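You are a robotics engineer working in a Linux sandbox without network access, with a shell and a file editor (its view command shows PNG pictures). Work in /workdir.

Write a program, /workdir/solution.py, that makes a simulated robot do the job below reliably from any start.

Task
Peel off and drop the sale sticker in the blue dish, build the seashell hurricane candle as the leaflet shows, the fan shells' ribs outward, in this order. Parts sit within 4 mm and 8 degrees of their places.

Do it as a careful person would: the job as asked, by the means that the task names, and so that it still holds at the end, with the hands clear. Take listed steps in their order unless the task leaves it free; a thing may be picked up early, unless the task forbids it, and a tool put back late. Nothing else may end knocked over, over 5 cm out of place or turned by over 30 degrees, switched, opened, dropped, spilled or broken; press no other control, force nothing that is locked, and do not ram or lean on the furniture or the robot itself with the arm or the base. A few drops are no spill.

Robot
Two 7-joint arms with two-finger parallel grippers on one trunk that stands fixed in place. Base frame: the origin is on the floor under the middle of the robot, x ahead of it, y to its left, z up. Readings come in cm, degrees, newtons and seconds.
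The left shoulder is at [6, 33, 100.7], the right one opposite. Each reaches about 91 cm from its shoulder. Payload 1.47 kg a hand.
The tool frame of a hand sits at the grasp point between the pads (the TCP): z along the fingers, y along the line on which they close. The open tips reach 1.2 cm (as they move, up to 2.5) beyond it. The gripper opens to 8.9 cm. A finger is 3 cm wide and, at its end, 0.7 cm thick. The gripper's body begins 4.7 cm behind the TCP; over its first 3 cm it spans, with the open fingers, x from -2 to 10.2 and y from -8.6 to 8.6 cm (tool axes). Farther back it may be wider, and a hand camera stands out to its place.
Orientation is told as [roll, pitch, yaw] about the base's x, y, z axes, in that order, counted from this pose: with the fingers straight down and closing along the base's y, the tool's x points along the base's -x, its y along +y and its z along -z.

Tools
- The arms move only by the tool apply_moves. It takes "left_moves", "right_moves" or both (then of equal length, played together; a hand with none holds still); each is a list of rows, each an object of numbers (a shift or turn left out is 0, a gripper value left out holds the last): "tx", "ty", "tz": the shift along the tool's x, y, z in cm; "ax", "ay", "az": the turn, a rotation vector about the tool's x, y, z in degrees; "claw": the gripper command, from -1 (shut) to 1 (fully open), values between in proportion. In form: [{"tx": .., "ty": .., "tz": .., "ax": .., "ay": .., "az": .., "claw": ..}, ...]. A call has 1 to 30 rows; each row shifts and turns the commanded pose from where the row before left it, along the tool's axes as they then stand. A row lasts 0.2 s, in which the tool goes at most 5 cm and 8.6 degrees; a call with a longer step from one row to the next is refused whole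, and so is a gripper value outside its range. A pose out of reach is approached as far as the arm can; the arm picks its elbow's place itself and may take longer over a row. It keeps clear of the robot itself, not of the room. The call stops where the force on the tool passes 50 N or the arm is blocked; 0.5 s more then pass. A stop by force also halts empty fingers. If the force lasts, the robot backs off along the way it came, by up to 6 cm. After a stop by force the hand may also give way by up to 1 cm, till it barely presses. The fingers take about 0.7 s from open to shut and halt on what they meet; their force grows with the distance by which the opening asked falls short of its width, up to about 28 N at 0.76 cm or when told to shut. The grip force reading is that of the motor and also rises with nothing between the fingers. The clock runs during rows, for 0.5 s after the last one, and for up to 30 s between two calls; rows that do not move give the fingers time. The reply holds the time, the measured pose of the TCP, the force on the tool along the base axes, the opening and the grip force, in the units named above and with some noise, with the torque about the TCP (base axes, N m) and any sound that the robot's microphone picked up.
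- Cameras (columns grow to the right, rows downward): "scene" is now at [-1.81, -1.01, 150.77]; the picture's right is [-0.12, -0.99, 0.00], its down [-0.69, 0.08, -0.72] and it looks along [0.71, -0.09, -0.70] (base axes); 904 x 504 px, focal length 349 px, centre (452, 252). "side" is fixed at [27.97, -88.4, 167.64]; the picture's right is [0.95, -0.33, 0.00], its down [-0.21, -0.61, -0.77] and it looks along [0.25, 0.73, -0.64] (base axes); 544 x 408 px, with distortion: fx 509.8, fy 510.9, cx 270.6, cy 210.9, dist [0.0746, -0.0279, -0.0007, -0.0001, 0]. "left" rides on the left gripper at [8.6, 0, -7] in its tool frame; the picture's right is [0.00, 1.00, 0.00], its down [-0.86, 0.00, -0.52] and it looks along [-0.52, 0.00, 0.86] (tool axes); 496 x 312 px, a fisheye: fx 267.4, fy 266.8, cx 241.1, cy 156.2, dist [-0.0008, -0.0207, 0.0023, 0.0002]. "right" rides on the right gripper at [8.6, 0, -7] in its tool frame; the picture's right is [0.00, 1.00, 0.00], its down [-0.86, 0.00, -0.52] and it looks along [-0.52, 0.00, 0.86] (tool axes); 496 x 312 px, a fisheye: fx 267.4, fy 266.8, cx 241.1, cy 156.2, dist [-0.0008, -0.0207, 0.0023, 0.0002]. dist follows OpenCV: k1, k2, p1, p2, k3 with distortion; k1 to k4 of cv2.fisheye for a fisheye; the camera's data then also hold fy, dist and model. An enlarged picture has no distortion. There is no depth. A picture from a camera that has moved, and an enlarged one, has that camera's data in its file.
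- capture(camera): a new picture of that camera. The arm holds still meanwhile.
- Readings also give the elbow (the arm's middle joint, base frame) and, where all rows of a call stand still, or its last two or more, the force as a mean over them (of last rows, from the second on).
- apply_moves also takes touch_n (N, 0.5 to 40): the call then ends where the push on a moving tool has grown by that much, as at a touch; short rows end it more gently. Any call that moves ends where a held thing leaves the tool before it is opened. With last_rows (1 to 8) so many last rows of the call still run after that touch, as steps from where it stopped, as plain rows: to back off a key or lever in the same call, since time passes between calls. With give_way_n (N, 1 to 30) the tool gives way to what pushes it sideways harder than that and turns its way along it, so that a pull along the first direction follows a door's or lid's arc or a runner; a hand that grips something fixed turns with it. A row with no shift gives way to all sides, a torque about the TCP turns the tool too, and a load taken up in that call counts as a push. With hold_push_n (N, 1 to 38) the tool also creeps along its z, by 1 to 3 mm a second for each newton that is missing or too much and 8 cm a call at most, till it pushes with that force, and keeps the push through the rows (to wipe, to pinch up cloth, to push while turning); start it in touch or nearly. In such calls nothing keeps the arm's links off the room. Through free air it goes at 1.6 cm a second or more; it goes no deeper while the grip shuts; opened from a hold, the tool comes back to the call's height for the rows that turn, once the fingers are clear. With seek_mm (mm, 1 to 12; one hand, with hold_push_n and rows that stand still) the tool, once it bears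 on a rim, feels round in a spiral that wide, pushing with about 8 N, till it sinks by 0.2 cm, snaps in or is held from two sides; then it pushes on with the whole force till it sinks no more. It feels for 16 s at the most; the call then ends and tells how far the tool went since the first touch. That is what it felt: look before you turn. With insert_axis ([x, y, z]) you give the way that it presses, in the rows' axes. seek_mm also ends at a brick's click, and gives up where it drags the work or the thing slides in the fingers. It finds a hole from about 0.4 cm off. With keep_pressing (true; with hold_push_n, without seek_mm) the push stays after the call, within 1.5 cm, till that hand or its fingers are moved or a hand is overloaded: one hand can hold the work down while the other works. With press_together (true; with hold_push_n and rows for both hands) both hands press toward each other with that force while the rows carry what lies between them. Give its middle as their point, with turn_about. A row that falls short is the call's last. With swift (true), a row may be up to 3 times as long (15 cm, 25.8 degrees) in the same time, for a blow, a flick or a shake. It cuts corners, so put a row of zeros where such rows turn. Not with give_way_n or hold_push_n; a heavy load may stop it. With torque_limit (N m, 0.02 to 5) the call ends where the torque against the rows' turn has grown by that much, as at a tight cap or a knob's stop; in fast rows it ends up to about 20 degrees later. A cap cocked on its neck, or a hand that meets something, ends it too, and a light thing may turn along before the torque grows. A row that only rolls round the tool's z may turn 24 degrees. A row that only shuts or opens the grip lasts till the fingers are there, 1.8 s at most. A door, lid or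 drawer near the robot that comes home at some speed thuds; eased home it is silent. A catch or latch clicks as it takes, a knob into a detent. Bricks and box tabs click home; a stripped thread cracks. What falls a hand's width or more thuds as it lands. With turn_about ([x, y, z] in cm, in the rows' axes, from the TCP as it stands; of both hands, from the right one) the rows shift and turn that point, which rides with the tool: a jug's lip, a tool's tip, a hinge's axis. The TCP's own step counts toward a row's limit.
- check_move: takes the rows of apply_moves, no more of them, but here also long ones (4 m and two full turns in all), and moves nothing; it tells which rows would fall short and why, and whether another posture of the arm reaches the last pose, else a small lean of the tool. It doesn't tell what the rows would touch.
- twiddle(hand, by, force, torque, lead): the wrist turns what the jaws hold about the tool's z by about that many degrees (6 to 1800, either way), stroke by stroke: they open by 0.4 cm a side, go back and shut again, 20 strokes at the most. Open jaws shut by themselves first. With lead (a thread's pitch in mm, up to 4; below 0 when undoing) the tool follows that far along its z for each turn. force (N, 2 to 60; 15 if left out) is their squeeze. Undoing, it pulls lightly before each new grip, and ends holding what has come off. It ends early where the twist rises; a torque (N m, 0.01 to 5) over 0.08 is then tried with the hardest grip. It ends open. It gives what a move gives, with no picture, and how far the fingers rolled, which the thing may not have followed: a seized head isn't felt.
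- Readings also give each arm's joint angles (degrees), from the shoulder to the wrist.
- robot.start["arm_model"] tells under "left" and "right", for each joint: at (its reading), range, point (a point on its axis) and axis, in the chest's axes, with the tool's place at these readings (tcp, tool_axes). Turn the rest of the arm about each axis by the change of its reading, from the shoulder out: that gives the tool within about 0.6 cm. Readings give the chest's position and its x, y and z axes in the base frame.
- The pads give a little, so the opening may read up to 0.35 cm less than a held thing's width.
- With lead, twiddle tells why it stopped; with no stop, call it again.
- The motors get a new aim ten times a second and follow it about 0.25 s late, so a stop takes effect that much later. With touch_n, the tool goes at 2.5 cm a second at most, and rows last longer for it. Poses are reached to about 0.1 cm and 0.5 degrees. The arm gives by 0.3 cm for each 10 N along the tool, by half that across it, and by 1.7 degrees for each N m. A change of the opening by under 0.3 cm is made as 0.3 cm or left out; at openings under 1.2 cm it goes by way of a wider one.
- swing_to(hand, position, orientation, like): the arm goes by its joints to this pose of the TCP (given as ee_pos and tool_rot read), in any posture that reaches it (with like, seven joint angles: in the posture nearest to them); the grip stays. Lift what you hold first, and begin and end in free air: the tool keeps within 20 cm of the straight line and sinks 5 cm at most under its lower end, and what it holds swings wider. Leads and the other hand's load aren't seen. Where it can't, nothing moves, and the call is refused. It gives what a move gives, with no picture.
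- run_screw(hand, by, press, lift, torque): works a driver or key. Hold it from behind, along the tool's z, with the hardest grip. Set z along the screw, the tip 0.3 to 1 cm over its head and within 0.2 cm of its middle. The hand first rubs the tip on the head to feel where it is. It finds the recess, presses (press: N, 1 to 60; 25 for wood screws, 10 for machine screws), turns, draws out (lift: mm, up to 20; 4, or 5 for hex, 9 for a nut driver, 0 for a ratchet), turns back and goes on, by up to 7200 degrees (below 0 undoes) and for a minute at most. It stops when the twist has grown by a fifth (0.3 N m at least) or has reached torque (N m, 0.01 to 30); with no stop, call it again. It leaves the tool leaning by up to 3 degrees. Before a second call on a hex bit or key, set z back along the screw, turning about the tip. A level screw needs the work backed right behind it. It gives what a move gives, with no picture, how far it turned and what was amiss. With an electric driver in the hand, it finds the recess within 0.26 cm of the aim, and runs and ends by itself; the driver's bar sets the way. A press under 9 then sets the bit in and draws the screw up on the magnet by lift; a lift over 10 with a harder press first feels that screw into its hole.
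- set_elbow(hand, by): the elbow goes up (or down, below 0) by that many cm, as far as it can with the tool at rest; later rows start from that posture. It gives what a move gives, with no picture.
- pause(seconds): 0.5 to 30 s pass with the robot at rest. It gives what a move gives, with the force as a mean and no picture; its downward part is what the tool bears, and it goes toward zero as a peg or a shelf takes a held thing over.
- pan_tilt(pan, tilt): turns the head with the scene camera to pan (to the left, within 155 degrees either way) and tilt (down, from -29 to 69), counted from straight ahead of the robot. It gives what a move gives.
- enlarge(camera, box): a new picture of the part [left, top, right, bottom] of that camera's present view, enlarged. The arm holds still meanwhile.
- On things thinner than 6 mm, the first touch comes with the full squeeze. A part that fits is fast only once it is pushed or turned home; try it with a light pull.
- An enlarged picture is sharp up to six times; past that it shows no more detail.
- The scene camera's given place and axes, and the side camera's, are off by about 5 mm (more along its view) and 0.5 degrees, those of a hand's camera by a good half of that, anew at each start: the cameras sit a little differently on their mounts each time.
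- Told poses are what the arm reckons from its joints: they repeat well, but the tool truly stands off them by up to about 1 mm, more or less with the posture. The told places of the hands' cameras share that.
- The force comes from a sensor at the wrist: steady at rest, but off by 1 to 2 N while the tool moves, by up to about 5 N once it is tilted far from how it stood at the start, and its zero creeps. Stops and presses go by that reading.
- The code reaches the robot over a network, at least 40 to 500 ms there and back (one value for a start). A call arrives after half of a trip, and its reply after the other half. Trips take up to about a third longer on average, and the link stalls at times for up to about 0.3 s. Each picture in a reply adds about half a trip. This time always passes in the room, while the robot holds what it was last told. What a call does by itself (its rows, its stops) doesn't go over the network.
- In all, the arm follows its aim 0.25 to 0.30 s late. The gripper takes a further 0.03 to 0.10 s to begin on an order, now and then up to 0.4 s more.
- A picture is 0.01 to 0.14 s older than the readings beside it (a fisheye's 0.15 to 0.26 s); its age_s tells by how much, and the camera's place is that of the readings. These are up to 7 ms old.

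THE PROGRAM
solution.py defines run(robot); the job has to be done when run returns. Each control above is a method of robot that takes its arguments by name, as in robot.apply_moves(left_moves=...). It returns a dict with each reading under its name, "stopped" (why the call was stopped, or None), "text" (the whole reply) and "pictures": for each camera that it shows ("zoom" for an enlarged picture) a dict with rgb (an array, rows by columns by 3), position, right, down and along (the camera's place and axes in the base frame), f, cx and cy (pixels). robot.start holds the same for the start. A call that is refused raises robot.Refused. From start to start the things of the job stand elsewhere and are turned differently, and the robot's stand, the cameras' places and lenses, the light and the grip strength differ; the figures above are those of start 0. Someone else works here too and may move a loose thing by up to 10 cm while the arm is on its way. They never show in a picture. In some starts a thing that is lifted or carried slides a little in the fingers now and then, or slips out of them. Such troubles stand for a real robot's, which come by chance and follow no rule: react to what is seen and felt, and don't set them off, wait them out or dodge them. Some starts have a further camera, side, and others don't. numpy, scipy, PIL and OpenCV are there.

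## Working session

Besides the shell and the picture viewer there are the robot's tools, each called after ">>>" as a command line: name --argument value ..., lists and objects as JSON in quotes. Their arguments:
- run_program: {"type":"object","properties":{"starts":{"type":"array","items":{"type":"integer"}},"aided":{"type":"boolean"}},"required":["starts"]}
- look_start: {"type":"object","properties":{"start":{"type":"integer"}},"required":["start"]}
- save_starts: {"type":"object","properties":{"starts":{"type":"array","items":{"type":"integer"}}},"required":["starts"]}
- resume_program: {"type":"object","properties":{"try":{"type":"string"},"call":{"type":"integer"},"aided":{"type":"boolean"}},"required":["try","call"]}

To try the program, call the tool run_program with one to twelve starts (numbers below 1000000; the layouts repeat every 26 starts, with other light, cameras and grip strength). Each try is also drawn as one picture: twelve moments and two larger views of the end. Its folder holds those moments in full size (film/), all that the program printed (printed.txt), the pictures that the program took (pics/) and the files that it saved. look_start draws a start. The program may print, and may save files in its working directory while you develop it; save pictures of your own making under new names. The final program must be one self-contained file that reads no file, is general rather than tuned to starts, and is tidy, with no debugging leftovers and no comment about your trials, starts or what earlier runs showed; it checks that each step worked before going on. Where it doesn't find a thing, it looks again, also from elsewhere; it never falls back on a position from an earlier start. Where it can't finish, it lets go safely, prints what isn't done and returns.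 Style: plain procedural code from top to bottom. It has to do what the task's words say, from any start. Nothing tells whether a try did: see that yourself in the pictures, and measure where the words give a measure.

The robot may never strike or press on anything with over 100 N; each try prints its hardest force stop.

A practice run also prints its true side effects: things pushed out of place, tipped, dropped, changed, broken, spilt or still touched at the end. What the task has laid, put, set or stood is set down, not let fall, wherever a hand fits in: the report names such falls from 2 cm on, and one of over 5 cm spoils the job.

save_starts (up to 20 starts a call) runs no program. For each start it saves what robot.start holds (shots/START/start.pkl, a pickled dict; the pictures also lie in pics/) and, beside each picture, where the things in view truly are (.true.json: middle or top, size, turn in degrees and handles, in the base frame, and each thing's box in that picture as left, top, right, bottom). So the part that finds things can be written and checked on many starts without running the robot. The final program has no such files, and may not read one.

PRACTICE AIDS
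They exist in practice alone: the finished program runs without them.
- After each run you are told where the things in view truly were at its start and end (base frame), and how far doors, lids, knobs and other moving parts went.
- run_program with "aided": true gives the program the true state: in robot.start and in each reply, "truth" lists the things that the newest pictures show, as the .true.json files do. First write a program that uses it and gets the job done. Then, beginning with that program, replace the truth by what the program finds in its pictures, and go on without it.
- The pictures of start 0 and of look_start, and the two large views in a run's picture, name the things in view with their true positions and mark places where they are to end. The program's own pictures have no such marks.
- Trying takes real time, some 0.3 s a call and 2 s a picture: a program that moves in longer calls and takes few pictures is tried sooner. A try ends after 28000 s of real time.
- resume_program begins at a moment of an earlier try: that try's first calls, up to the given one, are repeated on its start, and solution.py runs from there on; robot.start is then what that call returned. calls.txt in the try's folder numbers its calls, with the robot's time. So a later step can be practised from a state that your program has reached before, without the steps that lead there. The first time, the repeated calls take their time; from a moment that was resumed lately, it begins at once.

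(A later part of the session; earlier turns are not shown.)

```bash
cd /workdir; cat > tab.py <<'E'
import json,glob,pickle,numpy as np
names=set()
short={'blue dish':'dish','brown spiral shell':'sp','glass chimney':'chim','small glass':'gl','tall orange candle':'can','pink fan shell':'fan'}
for s in range(26):
    T={}
    for f in glob.glob(f'shots/{s}/pics/*.true.json'):
        for t in json.load(open(f))['things']:
            names.add((t['name'],tuple(t.get('size',[]))))
            T[(t['name'],tuple(t['centre']))]=t
    st=pickle.load(open(f'shots/{s}/start.pkl','rb'))
    bed=[t for t in T.values() if t['name']=='wax bed'][0]
    brd=[t for t in T.values() if t['name']=='project board'][0]
    a=np.radians(brd['yaw']+90); R=np.array([[np.cos(a),np.sin(a)],[-np.sin(a),np.cos(a)]])
    print('==',s,'side' in st['pictures'],'board',brd['centre'],brd['yaw'],'bed',R@(np.array(bed['centre'][:2])-brd['centre'][:2]).round(1),bed['yaw'])
    out={}
    for k in sorted(T):
        t=T[k]; p=R@(np.array(t['centre'][:2])-brd['centre'][:2])
        if t['name'] not in short: continue
        out.setdefault(short[t['name']],[]).append('(%.1f,%.1f,%.1f%s%s)'%(p[0],p[1],t['centre'][2],' t%d'%t['tilt'] if t['tilt'] not in(0,90) else '',' y%d'%t['yaw'] if t['name']=='small glass' else ''))
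    fan=out.pop('fan',[])
    print('   ',' '.join(k+':'+''.join(v) for k,v in out.items()), 'fan',len(fan), sorted(fan)[0] if fan else '')
print(sorted(names))
E
python3 tab.py
```

```text
== 0 True board [53.8, -6.0, 92.1] -90.0 bed [0. 0.] -90.0
    dish:(-8.2,33.4,93.1 t24) sp:(-3.1,25.4,95.0)(-2.0,20.0,95.0)(0.8,35.1,93.8)(14.3,19.8,93.8) chim:(6.7,-34.7,97.8 t8) gl:(-9.4,-17.3,95.3 y-132) can:(-7.0,14.0,95.9) fan 4 (7.4,12.7,94.4)
== 1 True board [49.3, 0.9, 92.1] -89.0 bed [0. 0.] -89.0
    dish:(-6.4,26.2,93.2) sp:(1.6,18.3,95.0)(1.6,12.7,95.0)(11.0,27.9,95.0)(12.7,20.8,93.8) chim:(3.4,-25.6,98.2) gl:(-9.1,-23.9,95.3 y-36) can:(-5.2,15.1,95.9) fan 4 (7.4,12.6,94.4)
== 2 True board [53.8, -11.0, 92.1] -90.0 bed [0. 0.] -90.0
    dish:(-6.6,30.9,93.2) sp:(-5.6,21.0,95.0)(1.5,23.9,95.0)(4.1,34.5,93.8)(6.7,-13.9,95.0) chim:(-1.2,-27.1,98.2) gl:(-5.5,-13.8,95.3 y-90) can:(-9.4,15.5,95.9) fan 4 (7.4,12.7,94.4)
== 3 True board [53.8, -6.0, 92.1] -90.0 bed [0. 0.] -90.0
    dish:(-8.3,26.5,93.2) sp:(-1.9,15.4,95.0)(4.9,35.9,93.8)(12.3,18.3,93.8)(17.4,18.2,93.8) chim:(6.3,-33.0,97.9 t9) gl:(-8.3,-20.9,95.3 y-164) can:(-7.0,14.0,95.9) fan 4 (7.4,12.7,94.4)Traceback (most recent call last):
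  File "/workdir/tab.py", line 12, in <module>
    brd=[t for t in T.values() if t['name']=='project board'][0]
        ~~~~~~~~~~~~~~~~~~~~~~~~~~~~~~~~~~~~~~~~~~~~~~~~~~~~~^^^
IndexError: list index out of range
```

```bash
cd /workdir; sed -i "s/    brd=\[t for t in T.values() if t\['name'\]=='project board'\]\[0\]/    brd=([t for t in T.values() if t['name']=='project board']+[dict(centre=bed['centre'],yaw=-90.01)])[0]/" tab.py; python3 tab.py | tail -n +9
```

```text
== 4 True board [58.5, -10.5, 93.4] -90.01 bed [0. 0.] 15.0
    dish:(-6.4,33.8,93.2) sp:(-2.7,24.2,95.0)(1.6,38.5,93.8)(13.7,21.5,93.8)(16.3,25.8,93.8) chim:(6.7,-23.4,98.2) gl:(-8.0,-14.7,95.3 y102) can:(-6.7,18.5,95.9) fan 4 (7.7,17.2,94.4)
== 5 True board [53.8, -6.0, 92.1] -90.0 bed [0. 0.] -90.0
    dish:(-6.6,26.2,93.2) sp:(-2.9,14.5,95.0)(3.5,-13.8,95.0)(8.1,34.0,93.8)(14.3,19.4,93.8) chim:(6.5,-35.2,97.8 t8) gl:(-6.3,-22.0,95.3 y67) can:(-9.6,14.9,95.9) fan 4 (7.4,12.7,94.4)
== 6 True board [53.8, -1.0, 92.1] -90.0 bed [0. 0.] -90.0
    dish:(-7.9,29.7,93.2) sp:(-8.8,20.2,95.0)(1.5,29.5,95.0)(15.3,22.5,93.8)(16.4,17.3,93.8) chim:(7.3,-33.6,97.8 t8) gl:(-0.5,-14.4,95.3 y-102) can:(-7.0,14.0,95.9) fan 4 (7.4,12.7,94.4)
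== 7 True board [53.9, -13.7, 93.4] -90.01 bed [0. 0.] 28.0
    dish:(-1.1,33.6,93.2) sp:(1.8,23.8,95.0)(6.4,32.2,95.0)(15.6,20.0,95.0)(15.8,25.0,95.0) chim:(4.8,-29.5,98.2) gl:(-2.9,-16.0,95.3 y92) can:(-4.5,22.4,95.9) fan 4 (12.3,15.4,94.4)
== 8 True board [48.8, -11.0, 92.1] -90.0 bed [0. 0.] -90.0
    dish:(-6.6,26.2,93.2) sp:(-4.4,19.2,95.0)(2.3,32.7,95.0)(11.0,21.3,93.4 t45)(14.1,16.9,92.0 t89) chim:(5.4,-36.0,97.8 t8) gl:(0.1,-14.7,95.3 y171) can:(-7.0,14.0,95.9) fan 4 (7.4,12.7,94.4)
== 9 True board [53.8, -11.0, 92.1] -90.0 bed [ 2.2 -1.3] -67.0
    dish:(-6.6,26.2,93.2) sp:(-5.8,34.1,93.8)(10.2,35.0,93.8)(11.0,19.3,95.0)(11.4,13.9,93.3 t47) chim:(3.5,-25.5,98.2) gl:(-8.2,-20.5,95.3 y87) can:(-6.2,17.3,95.9) fan 4 (7.4,12.7,94.4)
== 10 True board [58.8, 4.0, 92.1] -90.0 bed [0. 0.] -90.0
    dish:(-6.8,29.6,93.2) sp:(-9.5,19.5,95.0)(1.5,29.5,95.0)(12.8,17.0,93.8)(15.2,21.3,93.8) chim:(1.6,-28.1,98.2) gl:(-5.5,-13.8,95.3 y-90) can:(-7.0,14.0,95.9) fan 4 (7.4,12.7,94.4)
== 11 True board [58.8, -6.0, 92.1] -90.0 bed [0. 0.] -90.0
    dish:(-6.6,26.2,93.2) sp:(-10.0,36.3,92.0 t98)(-2.0,17.6,95.0)(-0.6,34.2,93.8)(4.9,34.2,93.8) chim:(3.2,-29.6,98.2) gl:(-9.5,-22.4,95.3 y-126) can:(6.2,-17.8,95.9) fan 4 (7.4,12.7,94.4)
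== 12 True board [58.8, -16.0, 93.4] -90.01 bed [0. 0.] -90.0
    dish:(-8.1,24.5,93.2) sp:(-1.8,14.2,95.0)(5.6,35.7,93.8)(13.8,18.8,93.8)(14.1,24.7,92.0 t94) chim:(6.6,-32.5,98.0 t9) gl:(-8.5,-22.8,95.3 y-76) can:(-7.0,14.0,95.9) fan 4 (7.4,12.7,94.4)
== 13 True board [48.8, -1.0, 92.1] -90.0 bed [0. 0.] -90.0
    dish:(-6.6,26.2,93.2) sp:(-5.5,34.8,93.8)(10.8,12.6,95.0)(13.7,32.4,93.6 t65)(15.3,17.7,93.8) chim:(3.9,-34.7,98.0 t10) gl:(-4.1,-16.1,95.3 y160) can:(-5.7,16.2,95.9) fan 4 (7.4,12.7,94.4)
== 14 True board [58.8, -1.0, 93.4] -90.01 bed [0. 0.] -90.0
    dish:(-8.1,26.5,93.2) sp:(-10.3,35.3,93.8)(1.4,34.3,93.8)(13.8,21.7,93.8)(16.4,17.3,93.8) chim:(-0.2,-34.6,98.0 t10) gl:(-9.9,-15.2,95.3 y173) can:(-7.0,14.0,95.9) fan 4 (7.4,12.7,94.4)
== 15 True board [54.3, 3.9, 92.1] -90.0 bed [0. 0.] -90.0
    dish:(-6.7,26.2,93.2) sp:(-4.7,35.5,93.8)(1.5,12.7,95.0)(1.8,35.9,93.8)(14.6,18.5,93.8) chim:(1.7,-35.0,97.9 t9) gl:(-9.2,-16.0,95.3 y150) can:(-7.5,17.0,95.9) fan 4 (7.3,18.3,94.4)
== 16 True board [53.8, -6.0, 92.1] -90.0 bed [0. 0.] -90.0
    dish:(-8.6,26.6,93.2) sp:(-10.1,15.4,95.0)(-7.8,34.2,93.8)(-3.8,16.0,95.0)(13.7,28.6,93.6 t63) chim:(4.0,-34.7,98.0 t10) gl:(-9.4,-23.6,95.3 y164) can:(13.9,21.3,94.7) fan 4 (7.4,12.7,94.4)
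== 17 True board [53.8, -1.0, 92.1] -90.0 bed [-3.5 -7.1] 71.0
    dish:(-6.2,22.6,93.2) sp:(-6.2,35.0,93.8)(1.5,18.3,95.0)(11.1,32.3,95.0)(17.0,21.7,93.8) chim:(-1.3,-34.4,98.0 t10) gl:(10.4,-20.6,95.3 y-179) can:(-7.0,14.0,95.9) fan 4 (7.4,12.7,94.4)
== 18 True board [58.8, -1.0, 92.1] -90.0 bed [0. 0.] -90.0
    dish:(-7.7,24.7,93.2) sp:(1.5,12.7,95.0)(1.5,18.3,95.0)(1.5,29.5,95.0)(14.0,18.1,93.8) chim:(-4.5,-30.5,98.2) gl:(7.9,-18.4,95.3 y83) can:(-7.0,14.0,95.9) fan 4 (7.4,12.7,94.4)
== 19 True board [53.8, -11.0, 93.4] -90.01 bed [0. 0.] -90.0
    dish:(-8.1,26.0,93.2) sp:(1.5,23.9,95.0)(8.8,33.7,93.8)(11.1,21.5,95.0)(15.2,18.5,93.8) chim:(4.5,-34.8,98.0 t10) gl:(-9.4,-14.6,95.3 y2) can:(-8.2,16.5,95.9) fan 4 (7.4,12.7,94.4)
== 20 True board [58.8, -1.0, 92.1] -90.0 bed [0. 0.] -90.0
    dish:(-5.9,30.9,93.2) sp:(1.5,12.7,95.0)(1.5,18.3,95.0)(1.5,23.9,95.0)(6.5,36.2,93.8) chim:(5.1,-35.4,97.9 t9) gl:(-6.9,-17.1,95.3 y-123) can:(9.1,-16.3,95.9) fan 4 (7.4,12.7,94.4)
== 21 True board [55.8, -14.0, 93.4] -90.01 bed [0. 0.] 176.0
    dish:(-4.7,33.0,93.2) sp:(-0.3,23.8,95.0)(14.0,34.7,95.0)(14.2,20.8,95.0)(18.6,22.8,93.8) chim:(8.5,-23.7,98.2) gl:(-4.5,-17.5,95.3 y46) can:(-3.7,18.9,95.9) fan 4 (10.5,34.6,94.4)
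== 22 True board [58.8, -6.0, 93.4] -90.01 bed [0. 0.] -90.0
    dish:(-6.6,26.2,93.2) sp:(-6.6,34.4,93.8)(1.5,18.3,95.0)(1.5,29.5,95.0)(14.6,15.8,92.0 t81) chim:(-2.4,-32.6,98.2) gl:(7.5,-15.7,95.3 y-171) can:(-7.0,14.0,95.9) fan 4 (7.4,12.7,94.4)
== 23 True board [48.8, -1.0, 92.1] -90.0 bed [0. 0.] -90.0
    dish:(-5.4,24.8,93.2) sp:(-8.8,36.3,92.0 t81)(1.5,12.7,95.0)(11.5,33.6,93.8)(12.3,23.2,93.8) chim:(6.3,-23.1,98.2) gl:(-6.7,-24.0,95.3 y131) can:(-7.0,14.0,95.9) fan 4 (7.4,12.7,94.4)
== 24 True board [53.8, -11.0, 92.1] -90.0 bed [ 1.8 -1. ] 55.0
    dish:(-6.5,30.3,93.2) sp:(-3.3,-14.5,95.0)(1.5,23.9,95.0)(2.5,35.7,93.8)(12.4,22.5,93.8) chim:(3.5,-25.5,98.2) gl:(-8.3,-22.2,95.3 y110) can:(-7.0,14.0,95.9) fan 4 (7.4,12.7,94.4)
== 25 True board [58.8, -11.0, 93.4] -90.01 bed [0. 0.] -90.0
    dish:(-6.9,30.0,93.2) sp:(-8.3,18.9,95.0)(-2.0,18.8,95.0)(6.7,34.0,93.8)(14.7,22.8,92.0 t81) chim:(5.9,-25.8,98.2) gl:(-9.4,-17.3,95.3 y-137) can:(-7.0,14.0,95.9) fan 4 (7.4,12.7,94.4)
[('blue dish', (8.4, 8.2, 1.9)), ('brown spiral shell', (2.1, 2.0, 5.6)), ('glass chimney', (12.8, 12.8, 12.0)), ('kettle', (21.9, 15.6, 19.6)), ('kettle lid', ()), ('kettle switch', ()), ('pink fan shell', (3.7, 1.0, 4.4)), ('project board', (66.0, 22.6, 2.2)), ('sale sticker', (1.8, 4.6, 0.6)), ('scallop shell', (5.2, 4.4, 1.0)), ('small glass', (5.6, 5.6, 6.2)), ('tall orange candle', (4.5, 4.5, 7.5)), ('trivet', (18.0, 18.0, 1.8)), ('wax bed', (15.0, 15.0, 2.4)), ('wax pouring pitcher', (14.4, 9.9, 12.6)), ('whelk shell', (3.5, 1.7, 1.7))]
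```

View /workdir/v/m9.png

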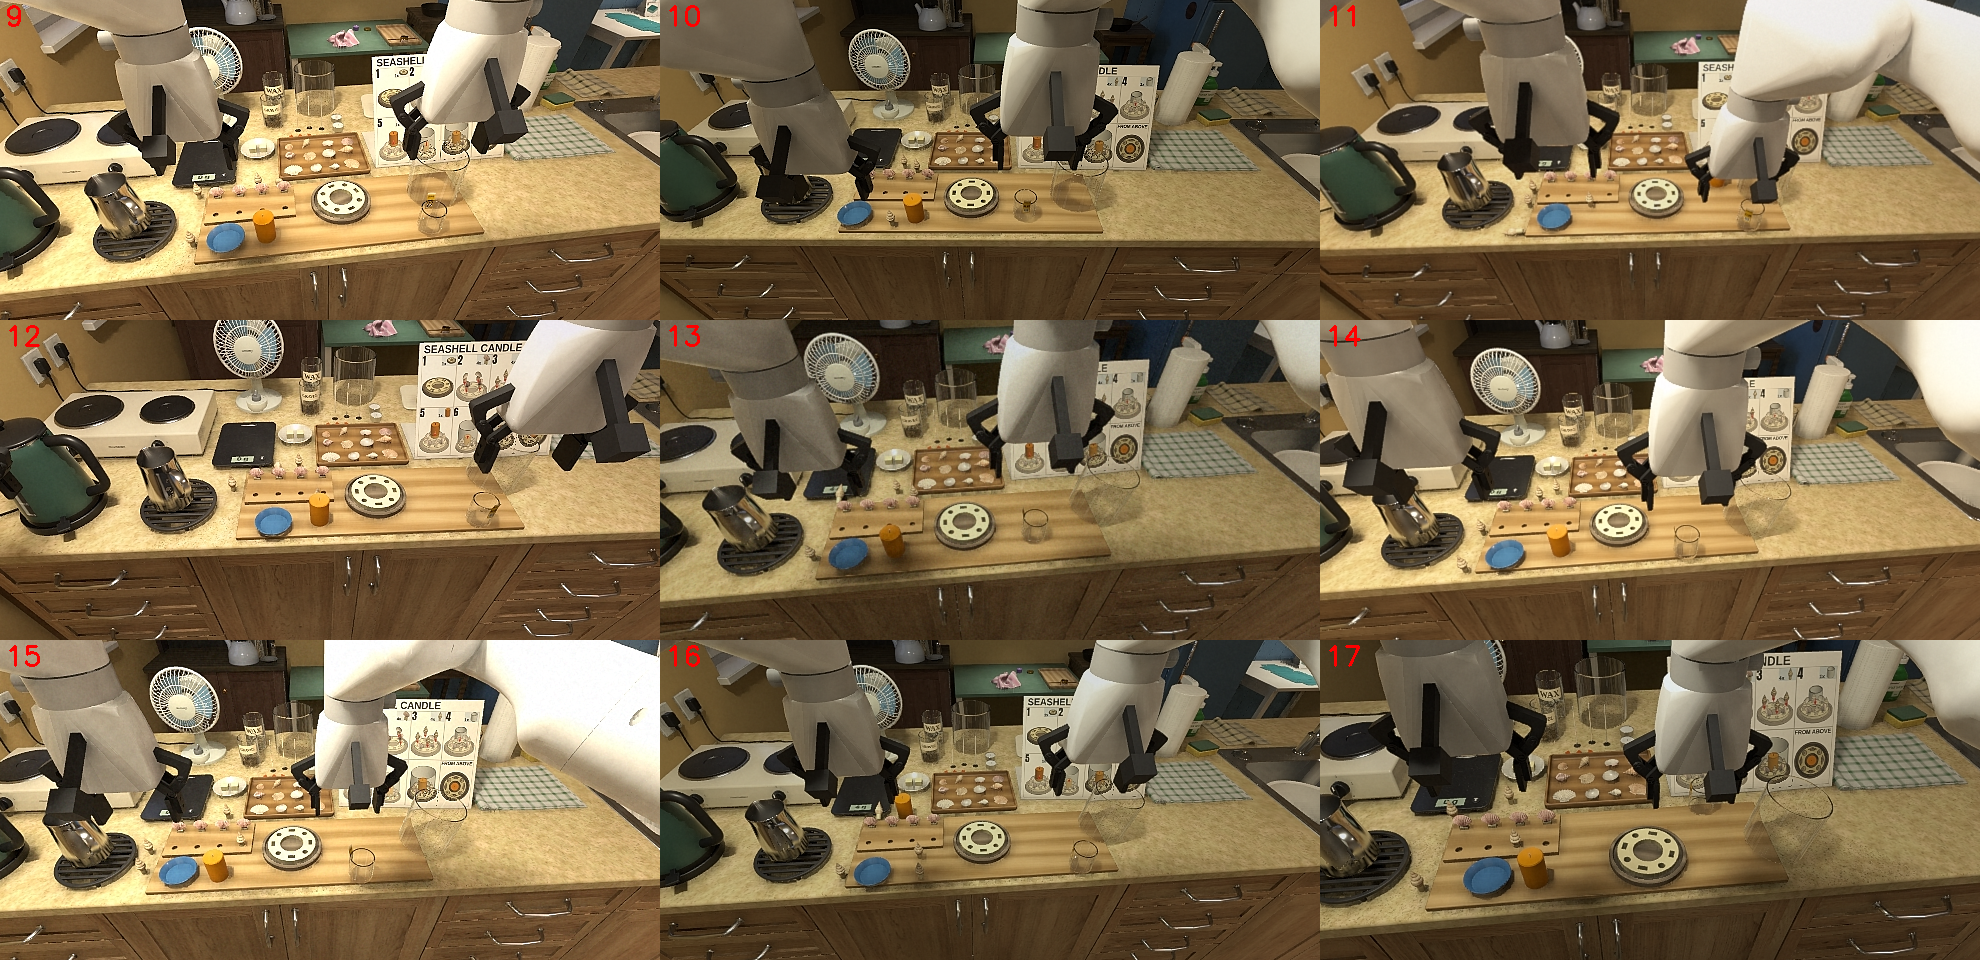

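```bash
cd /workdir; cat > base.py <<'E'
import numpy as np, cv2, pickle
from scipy.spatial.transform import Rotation as Rot
R0=np.diag([-1.0,1.0,-1.0])
S={}
def rot(rpy): return Rot.from_euler('xyz',rpy,degrees=True).as_matrix()@R0
def rpy(R): return Rot.from_matrix(R@R0).as_euler('xyz',degrees=True)
def init(robot):
    S['robot']=robot; S['r']=robot.start
    for h in('left','right'):
        S[h]=pose(h)
def pose(h):
    r=S['r']; return np.array(r[h+'_ee_pos'],float),rot(r[h+'_tool_rot'])
def rows_to(p0,Ra,p1,Rb,step=4.5,turn=8.0,claw=None,nmin=1):
    rv=Rot.from_matrix(Ra.T@Rb).as_rotvec()
    n=int(max(nmin,np.ceil(np.linalg.norm(p1-p0)/step),np.ceil(np.degrees(np.linalg.norm(rv))/turn)))
    rows=[];R=Ra
    for i in range(n):
        t=R.T@(p1-p0)/n; a=np.degrees(rv)/n
        row=dict(tx=t[0],ty=t[1],tz=t[2],ax=a[0],ay=a[1],az=a[2])
        if claw is not None: row['claw']=claw
        rows.append({k:float(v) for k,v in row.items()}); R=R@Rot.from_rotvec(rv/n).as_matrix()
    return rows
def go(h,p,R=None,step=4.5,claw=None,**kw):
    p0,Ra=pose(h); R=Ra if R is None else R
    rows=rows_to(p0,Ra,np.array(p,float),R,step,claw=claw)
    for i in range(0,len(rows),30):
        S['r']=S['robot'].apply_moves(**{h+'_moves':rows[i:i+30]},**kw)
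        if S['r']['stopped']: print('stopped',S['r']['stopped']); break
    return S['r']
def rows(h,rw,**kw):
    S['r']=S['robot'].apply_moves(**{h+'_moves':rw},**kw); return S['r']
def show(h,tag=''):
    r=S['r']; print(tag,'t',r['time'],r[h+'_ee_pos'],r[h+'_tool_rot'],'F',r[h+'_contact_force'],'T',r[h+'_ft_torque'],'o',r[h+'_opening'],'g',r[h+'_grip_force'],r['stopped'])
def project(c,P):
    P=np.atleast_2d(P)-c['position']
    x,y,z=P@c['right'],P@c['down'],P@c['along']
    if c.get('model')=='fisheye':
        r=np.hypot(x,y)+1e-9; th=np.arctan2(r,z); k=c['dist']
        d=th*(1+k[0]*th**2+k[1]*th**4+k[2]*th**6+k[3]*th**8)
        u,v=x/r*d,y/r*d
    else: u,v=x/z,y/z
    return np.stack([c['f']*u+c['cx'],c.get('fy',c['f'])*v+c['cy']],-1)
def zoom(camname,P,halfcm,cam=None):
    c=cam or S['robot'].capture(camera=camname)['pictures'][camname]
    u=project(c,P)[0]; d=np.linalg.norm(np.array(P)-c['position']); w=halfcm/d*c['f']
    H,W=c['rgb'].shape[:2]
    box=[int(max(0,u[0]-w*1.3)),int(max(0,u[1]-w)),int(min(W,u[0]+w*1.3)),int(min(H,u[1]+w))]
    r=S['robot'].enlarge(camera=camname,box=box); S['r']=r
    return r['pictures']['zoom']
E
cat > ex1.py <<'E'
def run(robot):
    init(robot)
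    r=go('left',[30,50,125]); print(r['text']); print(list(r['pictures']))
    go('right',[25,-52,122])
    r=robot.pan_tilt(pan=-20,tilt=32); S['r']=r; print(r['text']); print(list(r['pictures']))
    c=r['pictures']['scene']
    z=zoom('scene',[75,-36,102],17,c); print(S['r']['text']); print({k:(v.shape if k=='rgb' else v) for k,v in z.items()})
    zoom('scene',[44.4,-23.3,96],7,c)
    zoom('scene',[53.8,-6,94],9,c)
    zoom('scene',[57,18,94],12,c)
    go('right',[55,-30,120],rot([0,-25,-10]))
    r=robot.enlarge(camera='right',box=[60,0,430,250]); print(r['text'])
    z=r['pictures']['zoom'];print({k:(v.shape if k=='rgb' else v) for k,v in z.items()})
    go('right',[44,-23.3,110],rot([0,0,0]))
    zoom('right',[44.4,-23.3,96],6)
    go('right',[53.8,-6,110],rot([0,0,0]))
    zoom('right',[53.8,-6,94],9)
    go('right',[30,-30,122])
    go('left',[52,17,106],rot([0,0,0]))
    zoom('left',[51.2,17,95],6)
    zoom('left',[61.2,15,95],5)
E
cat base.py ex1.py > solution.py
```

```text
(no output)
```

>>> run_program --starts '[0]' --aided true

```text
start 0: the program crashed; ended at 7 s after 3 calls; force stops 0; side effects: none; picture: runs/004_start0/film.png
truly, at the start (base frame, cm): sale sticker middle [42.2, -21.3, 97.9], turned -132.0 degrees; blue dish middle [45.6, 27.4, 93.1], turned 4.0 degrees; wax bed middle [53.8, -6.0, 93.4], turned -90.0 degrees; pink fan shell middle [61.2, 23.5, 94.4], turned -90.0 degrees; brown spiral shell middle [54.6, 29.1, 93.8], turned -178.0 degrees; pink fan shell middle [61.2, 17.9, 94.4], turned -90.0 degrees; brown spiral shell middle [68.1, 13.8, 93.8], turned -176.0 degrees; pink fan shell middle [61.2, 12.3, 94.4], turned -90.0 degrees; brown spiral shell middle [51.8, 14.0, 95.0], turned -135.0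 degrees; pink fan shell middle [61.2, 6.7, 94.4], turned -90.0 degrees; brown spiral shell middle [50.7, 19.4, 95.0], turned -113.0 degrees; small glass middle [44.4, -23.3, 95.3], turned -132.0 degrees; tall orange candle middle [46.8, 8.0, 95.9], turned -90.0 degrees; glass chimney middle [60.5, -40.7, 97.8], turned -64.0 degrees; project board middle [53.8, -6.0, 92.1], turned -90.0 degrees; wax pouring pitcher middle [54.0, 42.0, 99.1], turned -130.0 degrees
truly, at the end (base frame, cm): sale sticker middle [42.2, -21.3, 97.9], turned -132.0 degrees; blue dish middle [45.6, 27.4, 93.1], turned 4.0 degrees; wax bed middle [53.8, -6.0, 93.4], turned -90.0 degrees; pink fan shell middle [61.2, 23.5, 94.4], turned -90.0 degrees; brown spiral shell middle [54.6, 29.1, 93.8], turned -178.0 degrees; pink fan shell middle [61.2, 17.9, 94.4], turned -90.0 degrees; brown spiral shell middle [68.1, 13.8, 93.8], turned -176.0 degrees; pink fan shell middle [61.2, 12.3, 94.4], turned -90.0 degrees; brown spiral shell middle [51.8, 14.0, 95.0], turned -135.0 degrees; pink fan shell middle [61.2, 6.7, 94.4], turned -90.0 degrees; brown spiral shell middle [50.7, 19.4, 95.0], turned -113.0 degrees; small glass middle [44.4, -23.3, 95.3], turned -132.0 degrees; tall orange candle middle [46.8, 8.0, 95.9], turned -90.0 degrees; glass chimney middle [60.5, -40.7, 97.8], turned -64.0 degrees; kettle lid middle [55.1, 69.4, 112.5], turned to -0.0 degrees (shut 0.0, open 82.0); kettle switch middle [45.4, 64.2, 94.8], turned to 0.0 degrees (shut 0.0, open 14.0)
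truly, parts that move: kettle lid turns from 0 (shut) to 82 (open) degrees: -0 at the start, -0 to -0 on the way, -0 at the end; kettle switch turns from 0 (shut) to 14 (open) degrees: 0 at the start, 0 to 0 on the way, 0 at the end
time: 2.2
left_ee_pos: [30.02, 50.05, 124.94]
left_tool_rot: [-0.2, 0.0, -0.1]
left_contact_force: [0.3, -0.5, 0.1]
left_ft_torque: [0.07, 0.03, 0.0]
left_opening: 8.89
left_grip_force: 0.0
left_joint angles: [67.7, -52.3, -35.7, 86.8, -38.4, 132.5, -164.3]
left_elbow: [1.01, 53.21, 122.01]
right_ee_pos: [36.1, -15.42, 119.65]
right_tool_rot: [0.1, -0.1, -0.2]
right_contact_force: [0.2, -0.1, -0.1]
right_ft_torque: [0.01, 0.02, 0.0]
right_opening: 8.89
right_grip_force: 0.1
right_joint angles: [63.7, -22.1, -23.5, 98.2, -8.8, 101.9, -140.0]
right_elbow: [4.99, -39.82, 129.69]
left joints allow a turn about the tool's z of: [30.0, -360.0]
chest position: [0.01, -0.0, 100.69]
chest axes: [[1.0, 0.0, -0.0001], [0.0, 1.0, 0.0001], [0.0001, -0.0001, 1.0]]
head pan, tilt: [-6.9, 44.2]
[]
time: 6.8
left_ee_pos: [30.01, 49.98, 124.97]
left_tool_rot: [0.0, 0.0, 0.0]
left_contact_force: [-0.2, 0.1, 0.1]
left_ft_torque: [-0.01, -0.04, -0.01]
left_opening: 8.89
left_grip_force: 0.1
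left_joint angles: [67.6, -52.1, -35.6, 86.8, -38.5, 132.5, -164.3]
left_elbow: [1.02, 53.1, 122.1]
right_ee_pos: [25.06, -51.93, 122.04]
right_tool_rot: [0.1, 0.0, -0.2]
right_contact_force: [0.0, -0.1, 0.1]
right_ft_torque: [0.0, 0.0, 0.0]
right_opening: 8.89
right_grip_force: 0.1
right_joint angles: [66.1, -64.3, -29.3, 96.0, -40.5, 137.3, -159.6]
right_elbow: [-1.52, -56.4, 117.5]
chest position: [0.0, 0.01, 100.69]
chest axes: [[1.0, 0.0, 0.0], [0.0, 1.0, 0.0], [0.0, 0.0, 1.0]]
head pan, tilt: [-19.9, 32.1]
[]
Traceback (most recent call last):
  File "solution.py", line 55, in run
    c=r['pictures']['scene']
      ~~~~~~~~~~~~~^^^^^^^^^
KeyError: 'scene'
```

```bash
cd /workdir; cat > ex1.py <<'E'
def run(robot):
    init(robot)
    go('left',[30,50,125])
    go('right',[25,-52,122])
    r=robot.pan_tilt(pan=-20,tilt=32)
    r=robot.capture(camera='scene'); print(list(r))
    c=r['pictures']['scene']
    z=zoom('scene',[75,-36,102],17,c); print(S['r']['time']); print({k:(v.shape if k=='rgb' else v) for k,v in z.items()})
    zoom('scene',[44.4,-23.3,96],7,c)
    zoom('scene',[53.8,-6,94],9,c)
    zoom('scene',[57,18,94],12,c)
    go('right',[55,-30,120],rot([0,-25,-10]))
    r=robot.enlarge(camera='right',box=[60,0,430,250])
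    z=r['pictures']['zoom'];print({k:(v.shape if k=='rgb' else v) for k,v in z.items()})
    go('right',[44,-23.3,110],rot([0,0,0]))
    zoom('right',[44.4,-23.3,96],6)
    go('right',[53.8,-6,110],rot([0,0,0]))
    zoom('right',[53.8,-6,94],9)
    go('right',[30,-30,122])
    go('left',[52,17,115],rot([0,0,0]))
    go('left',[52,17,106],rot([0,0,0]))
    zoom('left',[51.2,17,95],6)
    z=zoom('left',[61.2,15,95],5)
    print({k:(v.shape if k=='rgb' else v) for k,v in z.items()})
E
cat base.py ex1.py > solution.py
```

```text
(no output)
```

>>> run_program --starts '[0]' --aided true

```text
start 0: the program crashed; ended at 7 s after 5 calls; force stops 0; side effects: none; picture: runs/005_start0/film.png
truly, at the start (base frame, cm): sale sticker middle [42.2, -21.3, 97.9], turned -132.0 degrees; blue dish middle [45.6, 27.4, 93.1], turned 4.0 degrees; wax bed middle [53.8, -6.0, 93.4], turned -90.0 degrees; pink fan shell middle [61.2, 23.5, 94.4], turned -90.0 degrees; brown spiral shell middle [54.6, 29.1, 93.8], turned -178.0 degrees; pink fan shell middle [61.2, 17.9, 94.4], turned -90.0 degrees; brown spiral shell middle [68.1, 13.8, 93.8], turned -176.0 degrees; pink fan shell middle [61.2, 12.3, 94.4], turned -90.0 degrees; brown spiral shell middle [51.8, 14.0, 95.0], turned -135.0 degrees; pink fan shell middle [61.2, 6.7, 94.4], turned -90.0 degrees; brown spiral shell middle [50.7, 19.4, 95.0], turned -113.0 degrees; small glass middle [44.4, -23.3, 95.3], turned -132.0 degrees; tall orange candle middle [46.8, 8.0, 95.9], turned -90.0 degrees; glass chimney middle [60.5, -40.7, 97.8], turned -64.0 degrees; project board middle [53.8, -6.0, 92.1], turned -90.0 degrees; wax pouring pitcher middle [54.0, 42.0, 99.1], turned -130.0 degrees
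truly, at the end (base frame, cm): sale sticker middle [42.2, -21.3, 97.9], turned -132.0 degrees; blue dish middle [45.6, 27.4, 93.1], turned 4.0 degrees; wax bed middle [53.8, -6.0, 93.4], turned -90.0 degrees; pink fan shell middle [61.2, 23.5, 94.4], turned -90.0 degrees; brown spiral shell middle [54.6, 29.1, 93.8], turned -178.0 degrees; pink fan shell middle [61.2, 17.9, 94.4], turned -90.0 degrees; brown spiral shell middle [68.1, 13.8, 93.8], turned -176.0 degrees; pink fan shell middle [61.2, 12.3, 94.4], turned -90.0 degrees; brown spiral shell middle [51.8, 14.0, 95.0], turned -135.0 degrees; pink fan shell middle [61.2, 6.7, 94.4], turned -90.0 degrees; brown spiral shell middle [50.7, 19.4, 95.0], turned -113.0 degrees; small glass middle [44.4, -23.3, 95.3], turned -132.0 degrees; tall orange candle middle [46.8, 8.0, 95.9], turned -90.0 degrees; glass chimney middle [60.5, -40.7, 97.8], turned -64.0 degrees; kettle lid middle [55.1, 69.4, 112.5], turned to -0.0 degrees (shut 0.0, open 82.0); kettle switch middle [45.4, 64.2, 94.8], turned to 0.0 degrees (shut 0.0, open 14.0)
truly, parts that move: kettle lid turns from 0 (shut) to 82 (open) degrees: -0 at the start, -0 to -0 on the way, -0 at the end; kettle switch turns from 0 (shut) to 14 (open) degrees: 0 at the start, 0 to 0 on the way, 0 at the end
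['stopped', 'text', 'taken', 'truth', 'pictures']
Traceback (most recent call last):
  File "solution.py", line 57, in run
    z=zoom('scene',[75,-36,102],17,c); print(S['r']['time']); print({k:(v.shape if k=='rgb' else v) for k,v in z.items()})
                                             ~~~~~~^^^^^^^^
KeyError: 'time'
```

>>> run_program --starts '[0]'

```text
start 0: the program ran to its end; ended at 22 s after 23 calls; force stops 0; side effects: none; picture: runs/006_start0/film.png
truly, at the start (base frame, cm): sale sticker middle [42.2, -21.3, 97.9], turned -132.0 degrees; blue dish middle [45.6, 27.4, 93.1], turned 4.0 degrees; wax bed middle [53.8, -6.0, 93.4], turned -90.0 degrees; pink fan shell middle [61.2, 23.5, 94.4], turned -90.0 degrees; brown spiral shell middle [54.6, 29.1, 93.8], turned -178.0 degrees; pink fan shell middle [61.2, 17.9, 94.4], turned -90.0 degrees; brown spiral shell middle [68.1, 13.8, 93.8], turned -176.0 degrees; pink fan shell middle [61.2, 12.3, 94.4], turned -90.0 degrees; brown spiral shell middle [51.8, 14.0, 95.0], turned -135.0 degrees; pink fan shell middle [61.2, 6.7, 94.4], turned -90.0 degrees; brown spiral shell middle [50.7, 19.4, 95.0], turned -113.0 degrees; small glass middle [44.4, -23.3, 95.3], turned -132.0 degrees; tall orange candle middle [46.8, 8.0, 95.9], turned -90.0 degrees; glass chimney middle [60.5, -40.7, 97.8], turned -64.0 degrees; project board middle [53.8, -6.0, 92.1], turned -90.0 degrees; wax pouring pitcher middle [54.0, 42.0, 99.1], turned -130.0 degrees
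truly, at the end (base frame, cm): sale sticker middle [42.2, -21.3, 97.9], turned -132.0 degrees; blue dish middle [45.6, 27.4, 93.1], turned 4.0 degrees; wax bed middle [53.8, -6.0, 93.4], turned -90.0 degrees; pink fan shell middle [61.2, 23.5, 94.4], turned -90.0 degrees; brown spiral shell middle [54.6, 29.1, 93.8], turned -178.0 degrees; pink fan shell middle [61.2, 17.9, 94.4], turned -90.0 degrees; brown spiral shell middle [68.1, 13.8, 93.8], turned -176.0 degrees; pink fan shell middle [61.2, 12.3, 94.4], turned -90.0 degrees; brown spiral shell middle [51.8, 14.0, 95.0], turned -135.0 degrees; pink fan shell middle [61.2, 6.7, 94.4], turned -90.0 degrees; brown spiral shell middle [50.7, 19.4, 95.0], turned -113.0 degrees; small glass middle [44.4, -23.3, 95.3], turned -132.0 degrees; tall orange candle middle [46.8, 8.0, 95.9], turned -90.0 degrees; glass chimney middle [60.5, -40.7, 97.8], turned -64.0 degrees; kitchen scale tare button middle [70.4, 23.0, 92.9], slid to -0.0 (shut 0.0, open 0.2); project board middle [53.8, -6.0, 92.1], turned -90.0 degrees
truly, parts that move: kettle lid turns from 0 (shut) to 82 (open) degrees: -0 at the start, -0 to -0 on the way, -0 at the end; kettle switch turns from 0 (shut) to 14 (open) degrees: 0 at the start, 0 to 0 on the way, 0 at the end; kitchen scale tare button slides from 0 (shut) to 2 (open) mm: -0 at the start, -0 to -0 on the way, -0 at the end
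['stopped', 'text', 'taken', 'pictures']
{'position': array([ -1.5 ,  -3.16, 152.65]), 'right': array([-0.3413, -0.94  ,  0.    ]), 'down': array([-0.4992,  0.1812, -0.8473]), 'along': array([ 0.7965, -0.2892, -0.5311]), 'f': 1441.1, 'cx': 383.8, 'cy': 272.7, 'age_s': 0.023, 'rgb': (504, 904, 3)}
{'position': array([ 44.36, -28.23, 122.79]), 'right': array([0.1716, 0.9852, 0.0021]), 'down': array([ 0.5473, -0.097 ,  0.8313]), 'along': array([ 0.8192, -0.1415, -0.5558]), 'f': 247.7, 'cx': 239.5, 'cy': 297.7, 'age_s': 0.175, 'rgb': (496, 496, 3)}
{'position': array([ 43.42,  17.01, 112.85]), 'right': array([3.e-04, 1.e+00, 1.e-04]), 'down': array([ 8.529e-01, -3.000e-04,  5.221e-01]), 'along': array([ 5.221e-01, -2.000e-04, -8.529e-01]), 'f': 870.1, 'cx': 331.0, 'cy': 24.4, 'age_s': 0.217, 'rgb': (496, 496, 3)}
```

```bash
cd /workdir; ls runs/006_start0/pics | grep png
```

```text
000_left.png
000_right.png
000_scene.png
000_side.png
005_scene.png
006_zoom.png
007_zoom.png
008_zoom.png
009_zoom.png
011_zoom.png
014_right.png
015_zoom.png
017_right.png
018_zoom.png
023_left.png
024_zoom.png
025_left.png
026_zoom.png
```

View /workdir/runs/006_start0/pics/006_zoom.png

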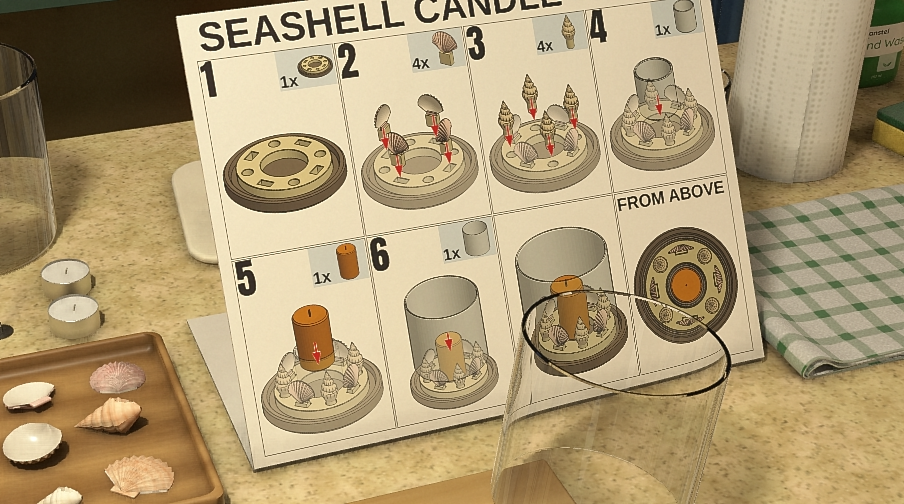

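```bash
cd /workdir; cat > mk.py <<'E'
import sys,cv2,numpy as np
out,cols,w=sys.argv[1],int(sys.argv[2]),int(sys.argv[3])
ims=[]
for f in sys.argv[4:]:
    im=cv2.imread(f); s=w/im.shape[1]; im=cv2.resize(im,None,fx=s,fy=s,interpolation=cv2.INTER_AREA if s<1 else cv2.INTER_CUBIC)
    cv2.putText(im,f.split('/')[-1][:-4],(3,14),0,0.5,(0,0,255),1); ims.append(im)
rows=[]
for i in range(0,len(ims),cols):
    g=ims[i:i+cols]; h=max(a.shape[0] for a in g)
    g=[np.pad(a,((0,h-a.shape[0]),(0,w-a.shape[1]),(0,0))) for a in g]
    while len(g)<cols: g.append(np.zeros_like(g[0]))
    rows.append(np.hstack(g))
cv2.imwrite(out,np.vstack(rows))
E
P=runs/006_start0/pics; python3 mk.py v/a.png 2 800 $P/007_zoom.png $P/008_zoom.png $P/009_zoom.png $P/023_left.png;  python3 mk.py v/b.png 2 640 $P/015_zoom.png $P/018_zoom.png $P/024_zoom.png $P/026_zoom.png
```

```text
(no output)
```

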